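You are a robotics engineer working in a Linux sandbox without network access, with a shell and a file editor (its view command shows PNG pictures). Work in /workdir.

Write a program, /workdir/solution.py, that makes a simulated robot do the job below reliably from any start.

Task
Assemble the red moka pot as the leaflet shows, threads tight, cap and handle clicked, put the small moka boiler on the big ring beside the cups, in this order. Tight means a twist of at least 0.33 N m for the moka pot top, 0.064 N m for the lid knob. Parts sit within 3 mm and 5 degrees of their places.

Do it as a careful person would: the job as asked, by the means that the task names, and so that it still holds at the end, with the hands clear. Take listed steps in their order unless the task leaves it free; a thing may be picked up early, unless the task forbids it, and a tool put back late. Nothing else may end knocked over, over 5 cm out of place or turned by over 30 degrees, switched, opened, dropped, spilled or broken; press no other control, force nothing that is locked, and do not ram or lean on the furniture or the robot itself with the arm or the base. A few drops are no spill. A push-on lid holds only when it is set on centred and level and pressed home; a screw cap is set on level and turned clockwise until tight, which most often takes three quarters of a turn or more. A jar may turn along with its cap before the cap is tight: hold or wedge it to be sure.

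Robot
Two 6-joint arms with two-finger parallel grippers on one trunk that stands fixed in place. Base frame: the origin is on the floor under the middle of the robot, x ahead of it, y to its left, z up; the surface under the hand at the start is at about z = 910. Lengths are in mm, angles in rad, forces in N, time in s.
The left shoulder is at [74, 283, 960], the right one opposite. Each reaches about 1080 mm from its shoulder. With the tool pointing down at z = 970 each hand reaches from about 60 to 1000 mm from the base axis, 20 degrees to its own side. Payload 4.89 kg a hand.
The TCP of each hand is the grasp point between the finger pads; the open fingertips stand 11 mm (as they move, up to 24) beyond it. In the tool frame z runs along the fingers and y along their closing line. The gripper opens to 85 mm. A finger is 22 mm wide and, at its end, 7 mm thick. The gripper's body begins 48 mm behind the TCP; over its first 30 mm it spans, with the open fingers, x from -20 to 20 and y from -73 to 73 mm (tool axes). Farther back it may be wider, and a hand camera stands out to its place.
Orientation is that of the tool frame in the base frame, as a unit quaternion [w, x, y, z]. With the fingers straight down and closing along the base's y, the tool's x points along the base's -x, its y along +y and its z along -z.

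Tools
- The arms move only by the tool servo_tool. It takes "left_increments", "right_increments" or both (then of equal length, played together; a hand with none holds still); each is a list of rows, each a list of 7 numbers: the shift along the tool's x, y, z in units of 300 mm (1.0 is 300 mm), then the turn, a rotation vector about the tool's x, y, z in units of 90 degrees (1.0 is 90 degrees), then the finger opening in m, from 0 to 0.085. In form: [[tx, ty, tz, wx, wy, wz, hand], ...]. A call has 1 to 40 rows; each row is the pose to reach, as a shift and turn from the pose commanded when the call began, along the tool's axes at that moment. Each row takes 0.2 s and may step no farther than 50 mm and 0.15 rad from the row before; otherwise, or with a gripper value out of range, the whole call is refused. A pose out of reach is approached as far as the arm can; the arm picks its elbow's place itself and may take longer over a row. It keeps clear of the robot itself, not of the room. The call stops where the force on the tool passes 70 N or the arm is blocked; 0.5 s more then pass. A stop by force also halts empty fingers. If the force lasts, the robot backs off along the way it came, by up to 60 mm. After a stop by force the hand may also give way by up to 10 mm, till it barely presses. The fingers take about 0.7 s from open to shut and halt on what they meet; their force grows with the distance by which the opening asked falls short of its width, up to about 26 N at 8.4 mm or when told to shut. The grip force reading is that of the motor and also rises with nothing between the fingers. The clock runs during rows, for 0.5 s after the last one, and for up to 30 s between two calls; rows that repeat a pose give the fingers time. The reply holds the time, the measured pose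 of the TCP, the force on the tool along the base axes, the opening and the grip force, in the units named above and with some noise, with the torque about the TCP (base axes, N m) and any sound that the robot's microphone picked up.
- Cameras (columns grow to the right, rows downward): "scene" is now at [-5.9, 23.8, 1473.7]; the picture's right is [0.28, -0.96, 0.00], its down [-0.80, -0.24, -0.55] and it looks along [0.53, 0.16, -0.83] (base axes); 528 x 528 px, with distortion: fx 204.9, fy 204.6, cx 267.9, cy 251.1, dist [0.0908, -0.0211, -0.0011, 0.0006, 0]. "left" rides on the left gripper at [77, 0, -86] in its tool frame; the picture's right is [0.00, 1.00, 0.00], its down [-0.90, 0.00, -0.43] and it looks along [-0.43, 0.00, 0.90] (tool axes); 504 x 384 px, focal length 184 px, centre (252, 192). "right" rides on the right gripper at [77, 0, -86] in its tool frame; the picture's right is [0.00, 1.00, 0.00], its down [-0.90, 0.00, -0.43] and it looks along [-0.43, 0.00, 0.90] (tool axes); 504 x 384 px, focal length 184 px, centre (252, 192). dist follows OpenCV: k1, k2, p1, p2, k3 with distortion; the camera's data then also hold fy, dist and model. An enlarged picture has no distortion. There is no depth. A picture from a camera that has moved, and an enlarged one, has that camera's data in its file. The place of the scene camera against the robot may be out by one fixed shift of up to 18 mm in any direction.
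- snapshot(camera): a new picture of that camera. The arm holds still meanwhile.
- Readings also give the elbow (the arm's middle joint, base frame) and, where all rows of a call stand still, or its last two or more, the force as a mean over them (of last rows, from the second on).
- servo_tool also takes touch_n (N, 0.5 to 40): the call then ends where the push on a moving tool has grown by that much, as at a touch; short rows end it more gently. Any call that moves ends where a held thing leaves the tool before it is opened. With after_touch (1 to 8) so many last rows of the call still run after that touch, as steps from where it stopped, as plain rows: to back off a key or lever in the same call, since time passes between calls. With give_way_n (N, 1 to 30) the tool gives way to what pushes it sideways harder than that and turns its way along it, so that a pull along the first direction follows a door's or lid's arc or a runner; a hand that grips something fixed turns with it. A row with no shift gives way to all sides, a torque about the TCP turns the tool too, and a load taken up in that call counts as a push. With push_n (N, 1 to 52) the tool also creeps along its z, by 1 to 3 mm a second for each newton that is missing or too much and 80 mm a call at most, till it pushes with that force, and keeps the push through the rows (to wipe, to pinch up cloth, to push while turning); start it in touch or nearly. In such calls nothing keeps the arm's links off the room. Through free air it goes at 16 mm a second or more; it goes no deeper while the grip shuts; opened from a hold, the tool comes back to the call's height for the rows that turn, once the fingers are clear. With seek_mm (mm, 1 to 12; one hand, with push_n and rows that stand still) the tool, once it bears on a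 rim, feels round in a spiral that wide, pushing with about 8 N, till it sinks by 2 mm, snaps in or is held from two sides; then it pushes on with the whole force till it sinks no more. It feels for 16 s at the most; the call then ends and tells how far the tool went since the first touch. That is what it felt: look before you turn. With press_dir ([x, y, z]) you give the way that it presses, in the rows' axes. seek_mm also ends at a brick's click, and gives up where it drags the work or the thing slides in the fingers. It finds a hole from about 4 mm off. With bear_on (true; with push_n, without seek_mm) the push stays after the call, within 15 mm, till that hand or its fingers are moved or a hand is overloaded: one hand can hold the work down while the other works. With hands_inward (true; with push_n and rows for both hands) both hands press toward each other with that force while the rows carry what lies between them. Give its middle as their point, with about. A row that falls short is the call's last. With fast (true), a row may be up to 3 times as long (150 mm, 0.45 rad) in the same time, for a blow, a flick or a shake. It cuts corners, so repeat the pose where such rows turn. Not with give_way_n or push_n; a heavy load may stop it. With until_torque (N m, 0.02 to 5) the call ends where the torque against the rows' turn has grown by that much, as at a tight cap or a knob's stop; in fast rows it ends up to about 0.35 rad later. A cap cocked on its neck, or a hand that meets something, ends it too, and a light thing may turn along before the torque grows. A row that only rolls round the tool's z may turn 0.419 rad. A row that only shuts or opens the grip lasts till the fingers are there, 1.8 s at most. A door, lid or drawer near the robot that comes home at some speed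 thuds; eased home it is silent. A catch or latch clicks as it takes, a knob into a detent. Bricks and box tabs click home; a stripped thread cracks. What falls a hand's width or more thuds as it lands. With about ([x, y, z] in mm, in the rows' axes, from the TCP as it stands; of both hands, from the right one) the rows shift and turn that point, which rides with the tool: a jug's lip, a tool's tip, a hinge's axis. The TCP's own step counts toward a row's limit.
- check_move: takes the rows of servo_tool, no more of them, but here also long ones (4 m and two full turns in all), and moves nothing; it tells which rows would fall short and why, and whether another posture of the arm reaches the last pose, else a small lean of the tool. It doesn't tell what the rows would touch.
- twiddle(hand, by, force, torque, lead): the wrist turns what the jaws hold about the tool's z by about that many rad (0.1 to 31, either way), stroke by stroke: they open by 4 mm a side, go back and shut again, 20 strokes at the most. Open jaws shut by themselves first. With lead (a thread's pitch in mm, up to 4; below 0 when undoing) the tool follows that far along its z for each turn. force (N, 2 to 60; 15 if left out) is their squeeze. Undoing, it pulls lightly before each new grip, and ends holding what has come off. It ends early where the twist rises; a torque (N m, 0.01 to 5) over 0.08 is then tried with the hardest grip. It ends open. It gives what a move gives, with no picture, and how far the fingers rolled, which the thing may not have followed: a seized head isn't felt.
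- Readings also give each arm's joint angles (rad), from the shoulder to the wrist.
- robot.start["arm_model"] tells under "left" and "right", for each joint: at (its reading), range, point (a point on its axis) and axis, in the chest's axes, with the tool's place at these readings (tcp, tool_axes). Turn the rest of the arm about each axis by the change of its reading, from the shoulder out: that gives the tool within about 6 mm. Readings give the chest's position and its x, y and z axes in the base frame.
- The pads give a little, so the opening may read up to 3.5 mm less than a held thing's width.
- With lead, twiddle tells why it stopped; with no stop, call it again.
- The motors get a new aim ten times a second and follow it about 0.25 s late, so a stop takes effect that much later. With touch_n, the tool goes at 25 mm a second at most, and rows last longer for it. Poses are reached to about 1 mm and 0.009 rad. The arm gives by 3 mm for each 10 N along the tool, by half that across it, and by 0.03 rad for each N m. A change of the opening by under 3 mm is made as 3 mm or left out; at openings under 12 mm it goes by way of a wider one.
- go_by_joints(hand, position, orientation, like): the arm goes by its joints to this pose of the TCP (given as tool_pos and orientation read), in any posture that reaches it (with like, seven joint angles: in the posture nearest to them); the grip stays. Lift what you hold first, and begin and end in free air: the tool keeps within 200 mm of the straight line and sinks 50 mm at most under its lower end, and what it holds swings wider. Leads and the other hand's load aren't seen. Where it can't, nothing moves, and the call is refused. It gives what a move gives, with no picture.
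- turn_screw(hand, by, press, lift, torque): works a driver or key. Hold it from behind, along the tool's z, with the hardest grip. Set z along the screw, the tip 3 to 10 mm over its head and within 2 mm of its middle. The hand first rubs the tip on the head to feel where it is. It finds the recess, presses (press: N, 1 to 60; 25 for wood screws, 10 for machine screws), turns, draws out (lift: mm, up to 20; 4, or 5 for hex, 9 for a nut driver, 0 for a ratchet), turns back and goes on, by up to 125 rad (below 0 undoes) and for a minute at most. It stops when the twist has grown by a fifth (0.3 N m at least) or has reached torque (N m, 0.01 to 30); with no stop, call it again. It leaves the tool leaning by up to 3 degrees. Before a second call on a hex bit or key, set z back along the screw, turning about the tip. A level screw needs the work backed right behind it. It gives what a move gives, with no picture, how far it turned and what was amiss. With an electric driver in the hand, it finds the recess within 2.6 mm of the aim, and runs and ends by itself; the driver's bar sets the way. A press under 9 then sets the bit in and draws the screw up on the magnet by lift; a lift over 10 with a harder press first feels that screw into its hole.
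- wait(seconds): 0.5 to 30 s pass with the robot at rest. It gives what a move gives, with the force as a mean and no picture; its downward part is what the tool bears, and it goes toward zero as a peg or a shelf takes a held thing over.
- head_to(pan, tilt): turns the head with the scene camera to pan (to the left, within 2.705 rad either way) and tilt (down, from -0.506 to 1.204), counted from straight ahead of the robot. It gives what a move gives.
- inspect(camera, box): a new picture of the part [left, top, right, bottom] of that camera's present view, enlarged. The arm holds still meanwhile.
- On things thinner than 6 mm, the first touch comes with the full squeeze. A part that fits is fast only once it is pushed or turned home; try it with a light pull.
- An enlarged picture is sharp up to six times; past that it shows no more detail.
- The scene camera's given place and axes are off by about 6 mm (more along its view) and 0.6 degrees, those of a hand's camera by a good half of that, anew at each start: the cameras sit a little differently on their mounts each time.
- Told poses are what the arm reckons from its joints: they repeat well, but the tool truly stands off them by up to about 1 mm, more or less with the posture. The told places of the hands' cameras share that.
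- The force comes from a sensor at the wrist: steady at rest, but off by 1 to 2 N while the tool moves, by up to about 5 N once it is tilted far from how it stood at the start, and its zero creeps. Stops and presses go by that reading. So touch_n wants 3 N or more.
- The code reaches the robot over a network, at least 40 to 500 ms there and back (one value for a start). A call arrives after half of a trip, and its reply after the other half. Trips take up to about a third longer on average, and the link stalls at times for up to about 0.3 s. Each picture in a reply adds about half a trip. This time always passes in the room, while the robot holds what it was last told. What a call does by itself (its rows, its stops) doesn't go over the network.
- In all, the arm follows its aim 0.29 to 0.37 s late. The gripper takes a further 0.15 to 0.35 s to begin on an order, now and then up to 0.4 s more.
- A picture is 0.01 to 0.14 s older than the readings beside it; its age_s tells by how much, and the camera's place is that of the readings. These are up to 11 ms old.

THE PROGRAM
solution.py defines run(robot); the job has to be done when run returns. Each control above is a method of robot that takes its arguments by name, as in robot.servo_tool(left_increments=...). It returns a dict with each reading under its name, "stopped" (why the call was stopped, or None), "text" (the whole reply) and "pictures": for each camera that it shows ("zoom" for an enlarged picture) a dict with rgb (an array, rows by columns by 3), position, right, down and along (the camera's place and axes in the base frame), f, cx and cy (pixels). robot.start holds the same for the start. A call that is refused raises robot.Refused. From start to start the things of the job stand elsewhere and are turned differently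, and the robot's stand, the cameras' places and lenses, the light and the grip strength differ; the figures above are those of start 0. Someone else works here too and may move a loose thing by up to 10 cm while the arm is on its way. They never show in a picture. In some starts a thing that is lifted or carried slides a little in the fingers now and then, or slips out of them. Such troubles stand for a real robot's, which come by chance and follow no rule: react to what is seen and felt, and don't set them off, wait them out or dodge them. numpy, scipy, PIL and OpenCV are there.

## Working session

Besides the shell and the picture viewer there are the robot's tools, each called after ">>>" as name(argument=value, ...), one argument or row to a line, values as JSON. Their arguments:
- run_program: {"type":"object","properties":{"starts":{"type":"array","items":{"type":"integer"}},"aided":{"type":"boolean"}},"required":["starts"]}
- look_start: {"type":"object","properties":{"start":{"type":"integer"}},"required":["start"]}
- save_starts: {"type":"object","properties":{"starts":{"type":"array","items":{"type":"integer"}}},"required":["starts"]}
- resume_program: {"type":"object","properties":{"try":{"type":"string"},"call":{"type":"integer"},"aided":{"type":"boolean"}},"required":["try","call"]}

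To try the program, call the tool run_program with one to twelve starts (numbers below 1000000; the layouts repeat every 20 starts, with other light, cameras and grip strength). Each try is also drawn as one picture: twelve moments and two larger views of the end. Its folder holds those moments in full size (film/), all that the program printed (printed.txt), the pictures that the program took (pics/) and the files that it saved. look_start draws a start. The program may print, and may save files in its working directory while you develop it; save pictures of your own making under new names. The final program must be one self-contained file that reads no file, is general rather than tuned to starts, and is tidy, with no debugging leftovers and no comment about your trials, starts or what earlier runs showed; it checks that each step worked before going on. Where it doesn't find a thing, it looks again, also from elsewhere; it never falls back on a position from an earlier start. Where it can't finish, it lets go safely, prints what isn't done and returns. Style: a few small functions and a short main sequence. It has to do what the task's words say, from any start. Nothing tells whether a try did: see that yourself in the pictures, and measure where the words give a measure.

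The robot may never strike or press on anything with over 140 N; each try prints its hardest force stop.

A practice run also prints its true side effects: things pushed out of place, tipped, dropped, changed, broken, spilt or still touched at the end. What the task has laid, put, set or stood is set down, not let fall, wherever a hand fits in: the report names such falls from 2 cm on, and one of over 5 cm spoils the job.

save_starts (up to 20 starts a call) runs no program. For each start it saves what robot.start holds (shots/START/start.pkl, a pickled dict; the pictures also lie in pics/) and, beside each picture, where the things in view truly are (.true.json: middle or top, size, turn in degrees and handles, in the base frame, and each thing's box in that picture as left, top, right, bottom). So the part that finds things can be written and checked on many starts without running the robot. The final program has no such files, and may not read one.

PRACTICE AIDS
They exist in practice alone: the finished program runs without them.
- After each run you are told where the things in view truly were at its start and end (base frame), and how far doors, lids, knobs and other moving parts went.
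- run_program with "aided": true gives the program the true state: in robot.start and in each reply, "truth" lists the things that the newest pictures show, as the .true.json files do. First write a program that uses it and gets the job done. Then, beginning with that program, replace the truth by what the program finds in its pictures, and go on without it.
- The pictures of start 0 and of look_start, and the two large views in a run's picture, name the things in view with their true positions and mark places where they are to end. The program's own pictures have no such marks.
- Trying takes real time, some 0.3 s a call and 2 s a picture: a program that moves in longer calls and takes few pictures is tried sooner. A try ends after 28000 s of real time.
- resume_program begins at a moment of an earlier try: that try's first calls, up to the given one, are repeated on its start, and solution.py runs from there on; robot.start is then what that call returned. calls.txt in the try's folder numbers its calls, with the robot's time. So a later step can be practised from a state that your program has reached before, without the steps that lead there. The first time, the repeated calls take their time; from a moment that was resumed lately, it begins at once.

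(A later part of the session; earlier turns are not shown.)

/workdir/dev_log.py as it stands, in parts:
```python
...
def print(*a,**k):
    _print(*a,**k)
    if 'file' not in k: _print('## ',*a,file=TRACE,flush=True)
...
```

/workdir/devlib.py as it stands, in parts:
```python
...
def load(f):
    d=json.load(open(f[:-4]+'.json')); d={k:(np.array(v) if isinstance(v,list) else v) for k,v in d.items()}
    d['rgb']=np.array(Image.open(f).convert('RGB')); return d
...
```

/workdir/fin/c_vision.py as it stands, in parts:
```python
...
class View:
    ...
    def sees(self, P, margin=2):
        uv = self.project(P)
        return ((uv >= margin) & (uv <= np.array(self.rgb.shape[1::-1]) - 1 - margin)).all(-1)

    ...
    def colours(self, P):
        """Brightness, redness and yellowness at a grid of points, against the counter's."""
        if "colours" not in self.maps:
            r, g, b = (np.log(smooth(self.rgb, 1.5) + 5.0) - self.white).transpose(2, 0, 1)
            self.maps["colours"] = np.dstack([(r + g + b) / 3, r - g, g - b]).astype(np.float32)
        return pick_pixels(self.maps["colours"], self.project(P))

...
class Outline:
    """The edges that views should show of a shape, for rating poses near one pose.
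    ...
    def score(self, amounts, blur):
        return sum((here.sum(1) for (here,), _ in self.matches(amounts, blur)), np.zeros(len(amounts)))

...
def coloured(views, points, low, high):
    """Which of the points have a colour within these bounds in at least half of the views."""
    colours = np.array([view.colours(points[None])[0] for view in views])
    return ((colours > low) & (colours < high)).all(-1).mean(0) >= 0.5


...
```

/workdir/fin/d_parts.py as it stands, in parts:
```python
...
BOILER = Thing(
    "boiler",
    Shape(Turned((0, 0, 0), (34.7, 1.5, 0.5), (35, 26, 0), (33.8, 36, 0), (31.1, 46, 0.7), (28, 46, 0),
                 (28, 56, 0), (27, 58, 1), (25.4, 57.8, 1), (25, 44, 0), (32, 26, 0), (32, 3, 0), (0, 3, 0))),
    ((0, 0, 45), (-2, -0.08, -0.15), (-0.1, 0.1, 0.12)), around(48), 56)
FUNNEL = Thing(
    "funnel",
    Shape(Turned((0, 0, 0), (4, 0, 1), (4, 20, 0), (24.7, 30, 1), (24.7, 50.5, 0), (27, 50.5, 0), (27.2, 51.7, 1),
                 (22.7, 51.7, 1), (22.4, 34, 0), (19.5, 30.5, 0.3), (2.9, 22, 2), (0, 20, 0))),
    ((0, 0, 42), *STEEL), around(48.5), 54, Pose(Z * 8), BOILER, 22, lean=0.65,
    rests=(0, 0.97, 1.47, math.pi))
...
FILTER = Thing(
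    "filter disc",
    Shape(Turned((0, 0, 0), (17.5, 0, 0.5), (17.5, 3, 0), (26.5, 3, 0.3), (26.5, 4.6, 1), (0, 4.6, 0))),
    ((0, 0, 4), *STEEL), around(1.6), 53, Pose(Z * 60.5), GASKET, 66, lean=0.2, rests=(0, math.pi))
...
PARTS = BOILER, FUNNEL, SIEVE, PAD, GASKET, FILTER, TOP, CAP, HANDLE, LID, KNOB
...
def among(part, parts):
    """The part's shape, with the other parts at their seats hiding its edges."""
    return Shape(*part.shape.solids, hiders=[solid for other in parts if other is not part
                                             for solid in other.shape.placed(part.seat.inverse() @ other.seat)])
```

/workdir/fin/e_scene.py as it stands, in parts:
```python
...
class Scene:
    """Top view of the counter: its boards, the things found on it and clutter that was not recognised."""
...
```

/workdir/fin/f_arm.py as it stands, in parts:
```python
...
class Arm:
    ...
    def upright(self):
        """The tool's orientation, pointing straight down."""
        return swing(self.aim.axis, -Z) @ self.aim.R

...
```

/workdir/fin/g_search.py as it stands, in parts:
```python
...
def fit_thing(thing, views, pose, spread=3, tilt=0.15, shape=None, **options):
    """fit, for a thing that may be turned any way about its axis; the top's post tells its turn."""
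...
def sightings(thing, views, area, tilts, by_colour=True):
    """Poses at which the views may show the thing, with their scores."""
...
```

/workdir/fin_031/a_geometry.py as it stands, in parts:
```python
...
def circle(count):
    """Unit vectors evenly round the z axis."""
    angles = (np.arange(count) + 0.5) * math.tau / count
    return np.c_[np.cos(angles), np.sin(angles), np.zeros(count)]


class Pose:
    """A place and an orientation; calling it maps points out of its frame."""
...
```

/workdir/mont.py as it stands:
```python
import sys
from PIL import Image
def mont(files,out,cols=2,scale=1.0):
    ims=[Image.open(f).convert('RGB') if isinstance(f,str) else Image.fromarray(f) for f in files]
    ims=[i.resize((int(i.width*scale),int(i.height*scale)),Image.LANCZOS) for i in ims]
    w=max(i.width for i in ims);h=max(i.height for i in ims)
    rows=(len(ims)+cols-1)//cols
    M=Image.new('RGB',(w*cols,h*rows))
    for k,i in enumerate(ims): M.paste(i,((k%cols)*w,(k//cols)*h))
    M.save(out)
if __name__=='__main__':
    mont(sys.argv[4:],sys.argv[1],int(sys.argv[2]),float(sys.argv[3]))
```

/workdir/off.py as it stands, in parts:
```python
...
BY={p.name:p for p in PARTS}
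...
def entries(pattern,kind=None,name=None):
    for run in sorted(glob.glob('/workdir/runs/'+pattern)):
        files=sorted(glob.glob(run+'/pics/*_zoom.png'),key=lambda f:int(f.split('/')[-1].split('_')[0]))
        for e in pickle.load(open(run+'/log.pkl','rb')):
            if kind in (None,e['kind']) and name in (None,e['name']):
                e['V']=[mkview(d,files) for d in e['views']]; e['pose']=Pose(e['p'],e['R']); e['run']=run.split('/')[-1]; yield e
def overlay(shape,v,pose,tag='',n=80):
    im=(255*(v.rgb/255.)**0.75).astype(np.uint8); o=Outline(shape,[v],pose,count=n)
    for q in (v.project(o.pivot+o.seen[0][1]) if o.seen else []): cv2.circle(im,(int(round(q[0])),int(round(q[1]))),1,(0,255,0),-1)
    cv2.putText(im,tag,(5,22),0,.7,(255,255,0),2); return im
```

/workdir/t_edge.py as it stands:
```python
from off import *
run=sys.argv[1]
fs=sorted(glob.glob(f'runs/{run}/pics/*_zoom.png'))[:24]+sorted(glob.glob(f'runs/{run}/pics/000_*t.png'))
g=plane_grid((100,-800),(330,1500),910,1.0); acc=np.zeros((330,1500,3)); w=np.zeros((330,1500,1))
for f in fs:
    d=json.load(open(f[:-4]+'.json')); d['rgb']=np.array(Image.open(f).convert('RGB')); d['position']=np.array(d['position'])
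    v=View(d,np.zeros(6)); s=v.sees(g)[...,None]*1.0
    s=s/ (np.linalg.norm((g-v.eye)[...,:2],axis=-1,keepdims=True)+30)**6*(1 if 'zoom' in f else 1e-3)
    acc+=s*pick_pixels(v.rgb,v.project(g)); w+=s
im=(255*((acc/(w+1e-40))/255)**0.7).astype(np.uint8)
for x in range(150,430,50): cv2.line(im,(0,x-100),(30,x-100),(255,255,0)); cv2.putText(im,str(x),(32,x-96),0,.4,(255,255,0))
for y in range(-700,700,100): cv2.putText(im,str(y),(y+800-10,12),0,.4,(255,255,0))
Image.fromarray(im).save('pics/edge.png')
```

```bash
cd /workdir; cat > t_cl.py <<'E'
from off import *
ims=[]
for r in ('037_start6','037_start7','037_start8'):
    S=pickle.load(open(f'runs/{r}/state_funnel.pkl','rb'))
    im=np.dstack([S['clutter'],S['clutter'],np.maximum(S['clutter'],(S['floor']>912)*120)]).astype(np.uint8).copy()
    for k,(p,R) in [*S['things'].items(),('ring',S['ring'])]:
        c=((p[:2]-Scene.ORIGIN)/3).astype(int); cv2.circle(im,(int(c[1]),int(c[0])),37 if k=='ring' else 3,(255,0,0),1)
    ims.append(im[::-1,::-1])
Image.fromarray(np.vstack(ims)).resize((840,1350)).save('pics/map.png')
E
python3 t_cl.py; cat > t_col2.py <<'E'
from off import *
for e in entries('03[57]_start[012378]','sits'):
    part=BY[e['name']]; k=PARTS.index(part)
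    if e['score']<0.3: continue
    c=np.array([v.colours(e['pose'](part.colour[0])[None,None])[0,0] for v in e['V']]).round(2)
    s=f"{part.name:12} {e['score']:.2f} ok {coloured(e['V'],e['pose']([part.colour[0]]),*part.colour[1:])[0]} {c[0]} {c[1]}"
    if k+1<len(PARTS):
        n=PARTS[k+1]; seat=Pose(e['p']-e['R']@part.seat.p).upright()@n.seat
        c=np.array([v.colours(seat(n.colour[0])[None,None])[0,0] for v in e['V']]).round(2)
        s+=f" | absent {n.name} {coloured(e['V'],seat([n.colour[0]]),*n.colour[1:])[0]} {c[0]} {c[1]}"
    print(s)
E
python3 t_col2.py | sort -s -k1,1
```

```text
cap          0.64 ok True [0.2  0.09 0.56] [-0.66  0.1   0.7 ] | absent handle False [0. 0. 0.] [0. 0. 0.]
cap          0.65 ok True [0.18 0.09 0.56] [-0.77  0.12  0.72] | absent handle False [0. 0. 0.] [0. 0. 0.]
cap          0.66 ok True [-0.58  0.11  0.72] [-0.07  0.08  0.6 ] | absent handle False [0. 0. 0.] [0. 0. 0.]
cap          0.67 ok True [-0.5   0.11  0.71] [-0.07  0.08  0.6 ] | absent handle False [0. 0. 0.] [0. 0. 0.]
cap          0.65 ok True [-0.1   0.07  0.61] [-0.49  0.11  0.71] | absent handle False [0. 0. 0.] [0. 0. 0.]
cap          0.62 ok True [-0.55  0.11  0.72] [-0.11  0.08  0.6 ] | absent handle False [0. 0. 0.] [0. 0. 0.]
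cap          0.53 ok True [-0.02  0.08  0.59] [-0.57  0.12  0.73] | absent handle False [0. 0. 0.] [0. 0. 0.]
cap          0.67 ok True [-0.58  0.12  0.72] [-0.1   0.08  0.61] | absent handle False [0. 0. 0.] [0. 0. 0.]
cap          0.66 ok True [-0.12  0.08  0.61] [-0.66  0.13  0.74] | absent handle False [0. 0. 0.] [0. 0. 0.]
cap          0.55 ok True [-0.06  0.08  0.6 ] [-0.48  0.11  0.69] | absent handle False [0. 0. 0.] [0. 0. 0.]
coffee pad   0.40 ok True [-0.82  0.24  0.15] [-0.79  0.26  0.14] | absent gasket False [-0.59  0.03 -0.13] [-0.27  0.03 -0.  ]
coffee pad   0.61 ok True [-0.82  0.27  0.12] [-0.68  0.26  0.14] | absent gasket False [-0.37  0.   -0.12] [-0.17  0.05 -0.01]
coffee pad   0.47 ok True [-0.62  0.26  0.11] [-0.81  0.27  0.12] | absent gasket True [-0.33  0.04  0.01] [ 0.24  0.02 -0.1 ]
coffee pad   0.51 ok True [-0.53  0.24  0.14] [-0.47  0.26  0.14] | absent gasket False [-0.61  0.06  0.01] [ 0.58 -0.1  -0.2 ]
coffee pad   0.60 ok True [-0.5   0.26  0.14] [-0.72  0.25  0.16] | absent gasket True [ 0.16  0.02 -0.07] [-0.43  0.03  0.01]
coffee pad   0.53 ok True [-0.69  0.27  0.15] [-0.72  0.27  0.18] | absent gasket True [ 0.23  0.   -0.11] [ 0.09  0.04 -0.04]
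filter disc  0.51 ok True [-0.16  0.   -0.03] [ 0.13 -0.   -0.09] | absent top False [-0.07 -0.01 -0.04] [ 0.05 -0.   -0.09]
filter disc  0.60 ok True [-0.03  0.03  0.  ] [ 0.62 -0.07 -0.19] | absent top False [-0.01  0.03  0.01] [ 0.62 -0.07 -0.19]
filter disc  0.54 ok True [-0.07  0.04 -0.01] [-0.02  0.01 -0.06] | absent top False [-0.1   0.04 -0.01] [-0.01  0.02 -0.05]
filter disc  0.56 ok True [-0.66 -0.04 -0.04] [-0.08  0.   -0.06] | absent top False [-0.52 -0.02 -0.01] [-0.17  0.01 -0.06]
filter disc  0.60 ok True [ 0.21  0.   -0.09] [-0.34  0.01 -0.01] | absent top False [ 0.47  0.   -0.11] [-0.16 -0.01  0.01]
filter disc  0.54 ok True [ 0.07 -0.   -0.11] [-0.03  0.02 -0.01] | absent top False [-0.05 -0.   -0.08] [-0.05  0.02  0.  ]
funnel       0.50 ok True [-0.45  0.01 -0.02] [-0.54  0.02 -0.  ] | absent sieve True [-0.46  0.01 -0.02] [-0.54  0.02  0.  ]
funnel       0.68 ok True [-0.45  0.02 -0.04] [ 0.44 -0.03 -0.15] | absent sieve True [-0.45  0.02 -0.04] [ 0.46 -0.05 -0.16]
funnel       0.67 ok True [ 0.6  -0.   -0.12] [-0.56  0.02 -0.03] | absent sieve True [ 0.63 -0.   -0.13] [-0.56  0.02 -0.03]
funnel       0.67 ok True [-0.33 -0.01 -0.06] [ 0.52 -0.07 -0.16] | absent sieve True [-0.34 -0.   -0.06] [ 0.52 -0.07 -0.16]
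funnel       0.69 ok True [ 0.76 -0.03 -0.14] [-0.44  0.01 -0.03] | absent sieve True [ 0.77 -0.03 -0.14] [-0.44  0.   -0.03]
funnel       0.65 ok True [ 0.58 -0.03 -0.14] [-0.52 -0.01 -0.04] | absent sieve True [ 0.58 -0.03 -0.14] [-0.52 -0.01 -0.04]
gasket       0.54 ok True [ 0.25  0.02 -0.06] [ 0.09  0.02 -0.  ] | absent filter disc False [-0.64  0.24  0.12] [-0.85  0.25  0.16]
gasket       0.66 ok True [ 0.31  0.02 -0.07] [ 0.    0.03 -0.04] | absent filter disc False [-0.58  0.26  0.1 ] [-0.93  0.28  0.16]
gasket       0.65 ok True [ 0.26  0.03 -0.06] [ 0.18  0.03 -0.05] | absent filter disc False [-0.64  0.25  0.13] [-0.66  0.26  0.12]
gasket       0.64 ok True [ 0.42  0.01 -0.05] [ 0.17  0.02 -0.04] | absent filter disc False [-0.44  0.25  0.13] [-0.69  0.25  0.13]
gasket       0.66 ok True [ 0.41  0.02 -0.06] [ 0.05  0.02 -0.02] | absent filter disc False [-0.48  0.24  0.13] [-0.77  0.25  0.17]
gasket       0.61 ok True [ 0.19  0.02 -0.05] [ 0.24  0.03 -0.03] | absent filter disc False [-0.73  0.27  0.15] [-0.7   0.26  0.15]
handle       0.44 ok True [-0.97  0.01  0.  ] [-1.03  0.02  0.03] | absent lid True [0. 0. 0.] [0. 0. 0.]
handle       0.41 ok True [-1.03  0.02  0.02] [-1.03 -0.01  0.01] | absent lid True [0. 0. 0.] [0. 0. 0.]
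knob         0.63 ok True [-0.77  0.01 -0.13] [-1.53  0.   -0.04]
knob         0.69 ok True [-0.05 -0.01 -0.15] [-1.39  0.03 -0.09]
lid          0.45 ok True [ 0.76 -0.06 -0.16] [-0.31  0.01 -0.04] | absent knob True [-0.09  0.02 -0.06] [-0.34 -0.    0.  ]
sieve        0.64 ok True [ 0.54 -0.01 -0.15] [-0.05  0.04  0.03] | absent coffee pad False [ 0.66 -0.01 -0.15] [-0.06  0.04  0.02]
sieve        0.63 ok True [ 0.6  -0.05 -0.17] [-0.61  0.01 -0.06] | absent coffee pad False [ 0.6  -0.05 -0.16] [-0.43  0.02 -0.05]
sieve        0.58 ok True [-0.47  0.02 -0.01] [-0.29  0.01 -0.12] | absent coffee pad False [-0.46  0.02  0.01] [-0.21 -0.   -0.12]
sieve        0.57 ok True [ 0.11 -0.02 -0.13] [-0.42 -0.01 -0.05] | absent coffee pad False [ 0.5  -0.09 -0.19] [-0.42 -0.01 -0.05]
sieve        0.65 ok True [0.01 0.03 0.  ] [-0.25  0.   -0.12] | absent coffee pad False [0.01 0.03 0.  ] [ 0.06 -0.   -0.12]
sieve        0.57 ok True [ 0.13  0.01 -0.1 ] [-0.6  -0.02 -0.05] | absent coffee pad False [ 0.14  0.   -0.09] [-0.58 -0.02 -0.06]
top          0.50 ok False [ 0.29  0.03 -0.09] [-0.32  0.04 -0.02] | absent cap False [ 0.43  0.01 -0.1 ] [-0.24  0.01 -0.03]
top          0.51 ok False [ 0.29  0.03 -0.09] [-0.32  0.04 -0.02] | absent cap False [ 0.43  0.01 -0.1 ] [-0.24  0.01 -0.03]
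top          0.59 ok False [-0.03  0.04 -0.08] [ 0.36  0.01 -0.12] | absent cap False [ 0.03  0.01 -0.07] [ 0.5  -0.01 -0.13]
top          0.59 ok False [-0.03  0.04 -0.08] [ 0.37  0.   -0.12] | absent cap False [ 0.03  0.01 -0.07] [ 0.5  -0.02 -0.13]
top          0.53 ok False [-0.47  0.06 -0.04] [ 0.22  0.04 -0.09] | absent cap False [-0.47  0.01 -0.03] [ 0.34  0.02 -0.09]
top          0.54 ok False [-0.47  0.07 -0.05] [ 0.21  0.05 -0.09] | absent cap False [-0.47  0.01 -0.03] [ 0.34  0.02 -0.09]
top          0.52 ok False [-0.26  0.02 -0.06] [ 0.31 -0.03 -0.14] | absent cap False [-0.26  0.01 -0.06] [ 0.55 -0.08 -0.16]
top          0.52 ok False [-0.26  0.02 -0.06] [ 0.32 -0.03 -0.14] | absent cap False [-0.26  0.01 -0.06] [ 0.55 -0.08 -0.16]
top          0.51 ok False [-0.35  0.06 -0.04] [ 0.68 -0.04 -0.16] | absent cap False [-0.34  0.03  0.  ] [ 0.76 -0.06 -0.16]
top          0.51 ok False [-0.35  0.06 -0.04] [ 0.68 -0.04 -0.16] | absent cap False [-0.34  0.04  0.  ] [ 0.76 -0.06 -0.16]
top          0.54 ok False [ 0.4   0.02 -0.1 ] [-0.42  0.05 -0.05] | absent cap False [ 0.46  0.01 -0.1 ] [-0.46  0.03 -0.02]
top          0.54 ok False [ 0.39  0.02 -0.1 ] [-0.42  0.05 -0.04] | absent cap False [ 0.46  0.01 -0.1 ] [-0.45  0.03 -0.02]
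top          0.54 ok False [ 0.6  -0.02 -0.12] [-0.35  0.05 -0.04] | absent cap False [ 0.7  -0.05 -0.13] [-0.39  0.01 -0.04]
top          0.54 ok False [ 0.59 -0.02 -0.12] [-0.35  0.05 -0.03] | absent cap False [ 0.69 -0.05 -0.13] [-0.39  0.03 -0.06]
top          0.52 ok False [ 0.54 -0.07 -0.2 ] [-0.59  0.03 -0.04] | absent cap False [ 0.61 -0.09 -0.21] [-0.63  0.01 -0.01]
top          0.52 ok False [ 0.55 -0.07 -0.2 ] [-0.59  0.03 -0.04] | absent cap False [ 0.61 -0.09 -0.21] [-0.63  0.   -0.01]
```

View /workdir/pics/map.png

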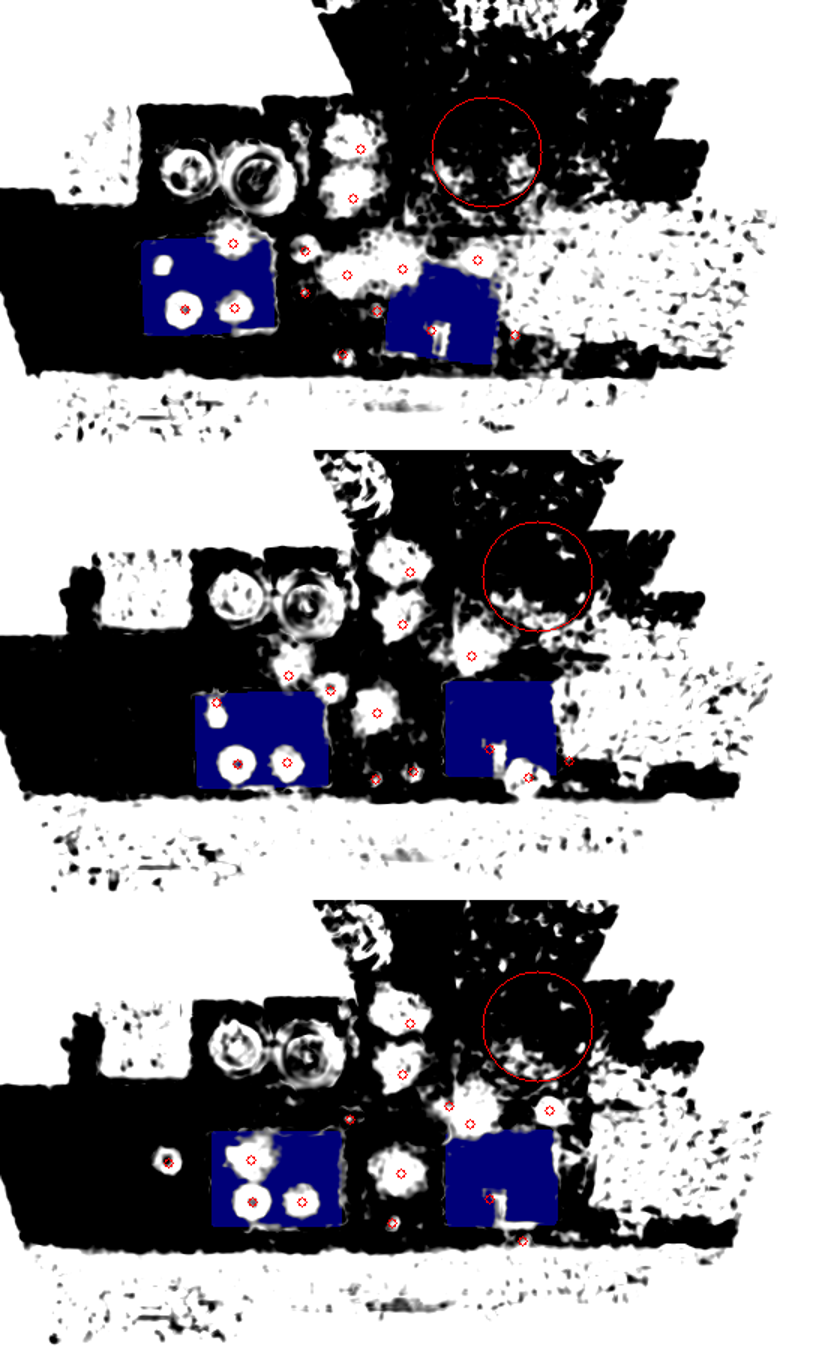

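```bash
cd /workdir; grep "# find" runs/037_start6/trace.txt | head -12 | cut -c1-130; sed -i 's/(100,-800),(330,1500)/(280,-450),(600,1100)/; s/np.zeros((330,1500,3)); w=np.zeros((330,1500,1))/np.zeros((600,1100,3)); w=np.zeros((600,1100,1))/; /^for x in range/d; /^for y in range/d; s/Image.fromarray(im)/Image.fromarray(im[::-1,::-1])/' t_edge.py; python3 t_edge.py 037_start6
```

```text
  # find boiler (array([500.8,  85.1, 909.8]), 0) true [498.0, 85.0] foot 910.0 tilt 0 yaw -84.0
  # find funnel (array([562.8, 313.4, 918. ]), 0) true [563.0, 314.0] foot 918.0 tilt 0 yaw 90.0
  # find sieve (array([548. , 168.5, 909.7]), 6) true [548.0, 170.0] foot 909.5 tilt 0 yaw -141.0
  # find coffee pad (array([464.6, 169.3, 910.9]), 1) true [464.0, 169.0] foot 909.5 tilt 0 yaw 121.0
  # find gasket (array([429.3, 409.7, 925.9]), 1) true [429.0, 410.0] foot 926.0 tilt 0 yaw -87.0
  # find filter disc (array([433.8, 309.7, 926.3]), 1) true [434.0, 310.0] foot 925.5 tilt 0 yaw -87.0
  # find top (array([511.8, -24.3, 916.6]), 13) true [521.0, -15.0] foot 914.5 tilt 13 yaw 38.0
  # find cap (array([427.9,  26.3, 910.2]), 2) true [428.0, 26.0] foot 910.0 tilt 0 yaw -14.0
  # find handle (array([390. , -81.6, 925.6]), 90) true [375.0, -91.0] foot 896.5 tilt 90 yaw -97.0
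  # find lid (array([ 529.9, -177. ,  914.3]), 10) true [532.0, -177.0] foot 915.0 tilt 10 yaw -119.0
  # find knob (array([340.3,  93.5, 909.2]), 1) true [341.0, 93.0] foot 909.5 tilt 0 yaw 46.0
  # find cup (array([653. ,  73.8, 910.9]), 3) 
```

View /workdir/pics/edge.png

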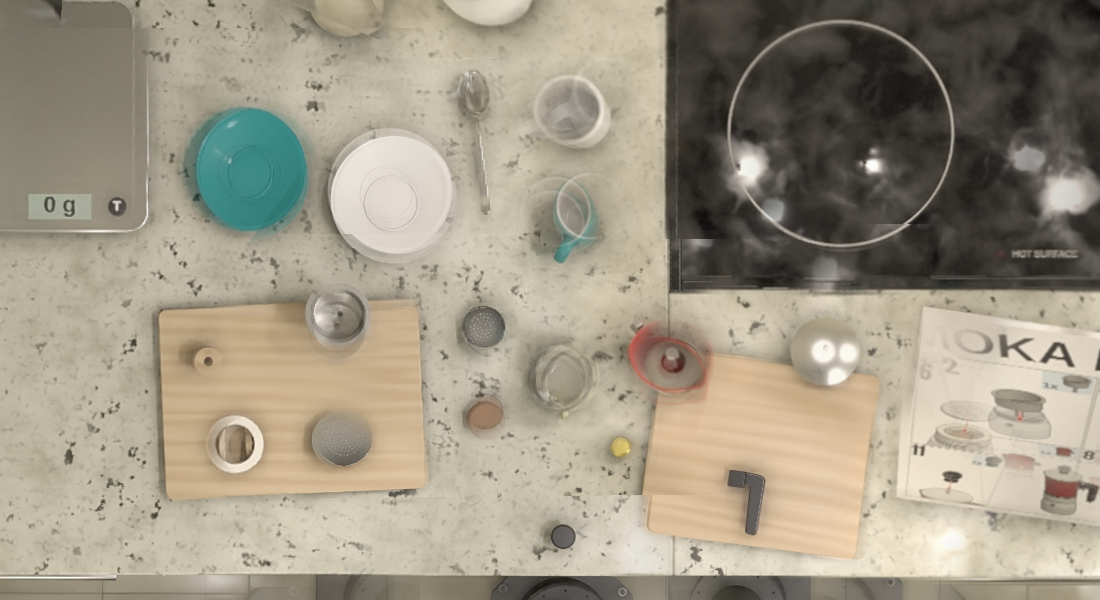

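```bash
cd /workdir; export OMP_NUM_THREADS=1 OPENBLAS_NUM_THREADS=1; cat > t_loc.py <<'E'
from off import *
e=[e for e in entries('037_start7','survey') if len(e['V'])==4][0]; V=e['V']; print(e['area'])
for p,s in sightings(FILTER,V,e['area'],(0,)): print(p.p,round(s,2))
p=Pose([587.5,30,909.5])
print([Outline(FILTER.shape,[v],p).score(np.zeros((1,3)),.5).round(2) for v in V],[v.colours(p([[(0,0,4)]]))[0,0] for v in V],[v.sees(p(FILTER.shape.corners)).mean() for v in V])
Image.fromarray(np.vstack([np.hstack([overlay(FILTER.shape,v,p) for v in V[:2]]),np.hstack([overlay(FILTER.shape,v,p) for v in V[2:]])])).save('pics/x.png')
for e in entries('03[57]_start[012678]','seat_of','boiler'):
    if e['built']!=1: continue
    seat=e['pose']@FUNNEL.seat
    q,s=fit_thing(FUNNEL,e['V'],seat,2,0.1,among(FUNNEL,[BOILER])); print('absent funnel',round(s,2),q.p-seat.p,round(q.tilt,2))
E
python3 t_loc.py
```

```text
[(np.float64(450.7099510339549), np.float64(770.7099510339549)), (np.float64(-170.4263411463179), np.float64(149.5736588536821))]
[709.39 -24.45 951.07] 0.55
[529.8   34.22 917.74] 0.28
[587.71  30.04 910.31] 0.31
[521.86  29.01 924.31] 0.3
[698.75 135.59 910.05] 0.28
[716.7  -32.54 916.35] 0.19
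[ 686.32 -144.15  911.86] 0.13
[ 610.88 -141.92  913.64] 0.14
[array([0.31]), array([0.12]), array([0.24]), array([0.52])] [array([-0.14, -0.01, -0.06], dtype=float32), array([-0.18,  0.02, -0.04], dtype=float32), array([-0.24,  0.01, -0.01], dtype=float32), array([-0.38, -0.01, -0.04], dtype=float32)] [np.float64(1.0), np.float64(1.0), np.float64(1.0), np.float64(1.0)]
absent funnel 0.27 [-3.44 -2.01 -2.65] 0.13
absent funnel 0.3 [ 1.08  2.46 -5.48] 0.09
absent funnel 0.31 [ 0.62  2.46 -5.34] 0.09
absent funnel 0.33 [-0.47 -0.07 -1.97] 0.01
absent funnel 0.28 [ 1.84 -4.11 -4.02] 0.13
absent funnel 0.3 [ 2.12 -2.54 -3.34] 0.11
```

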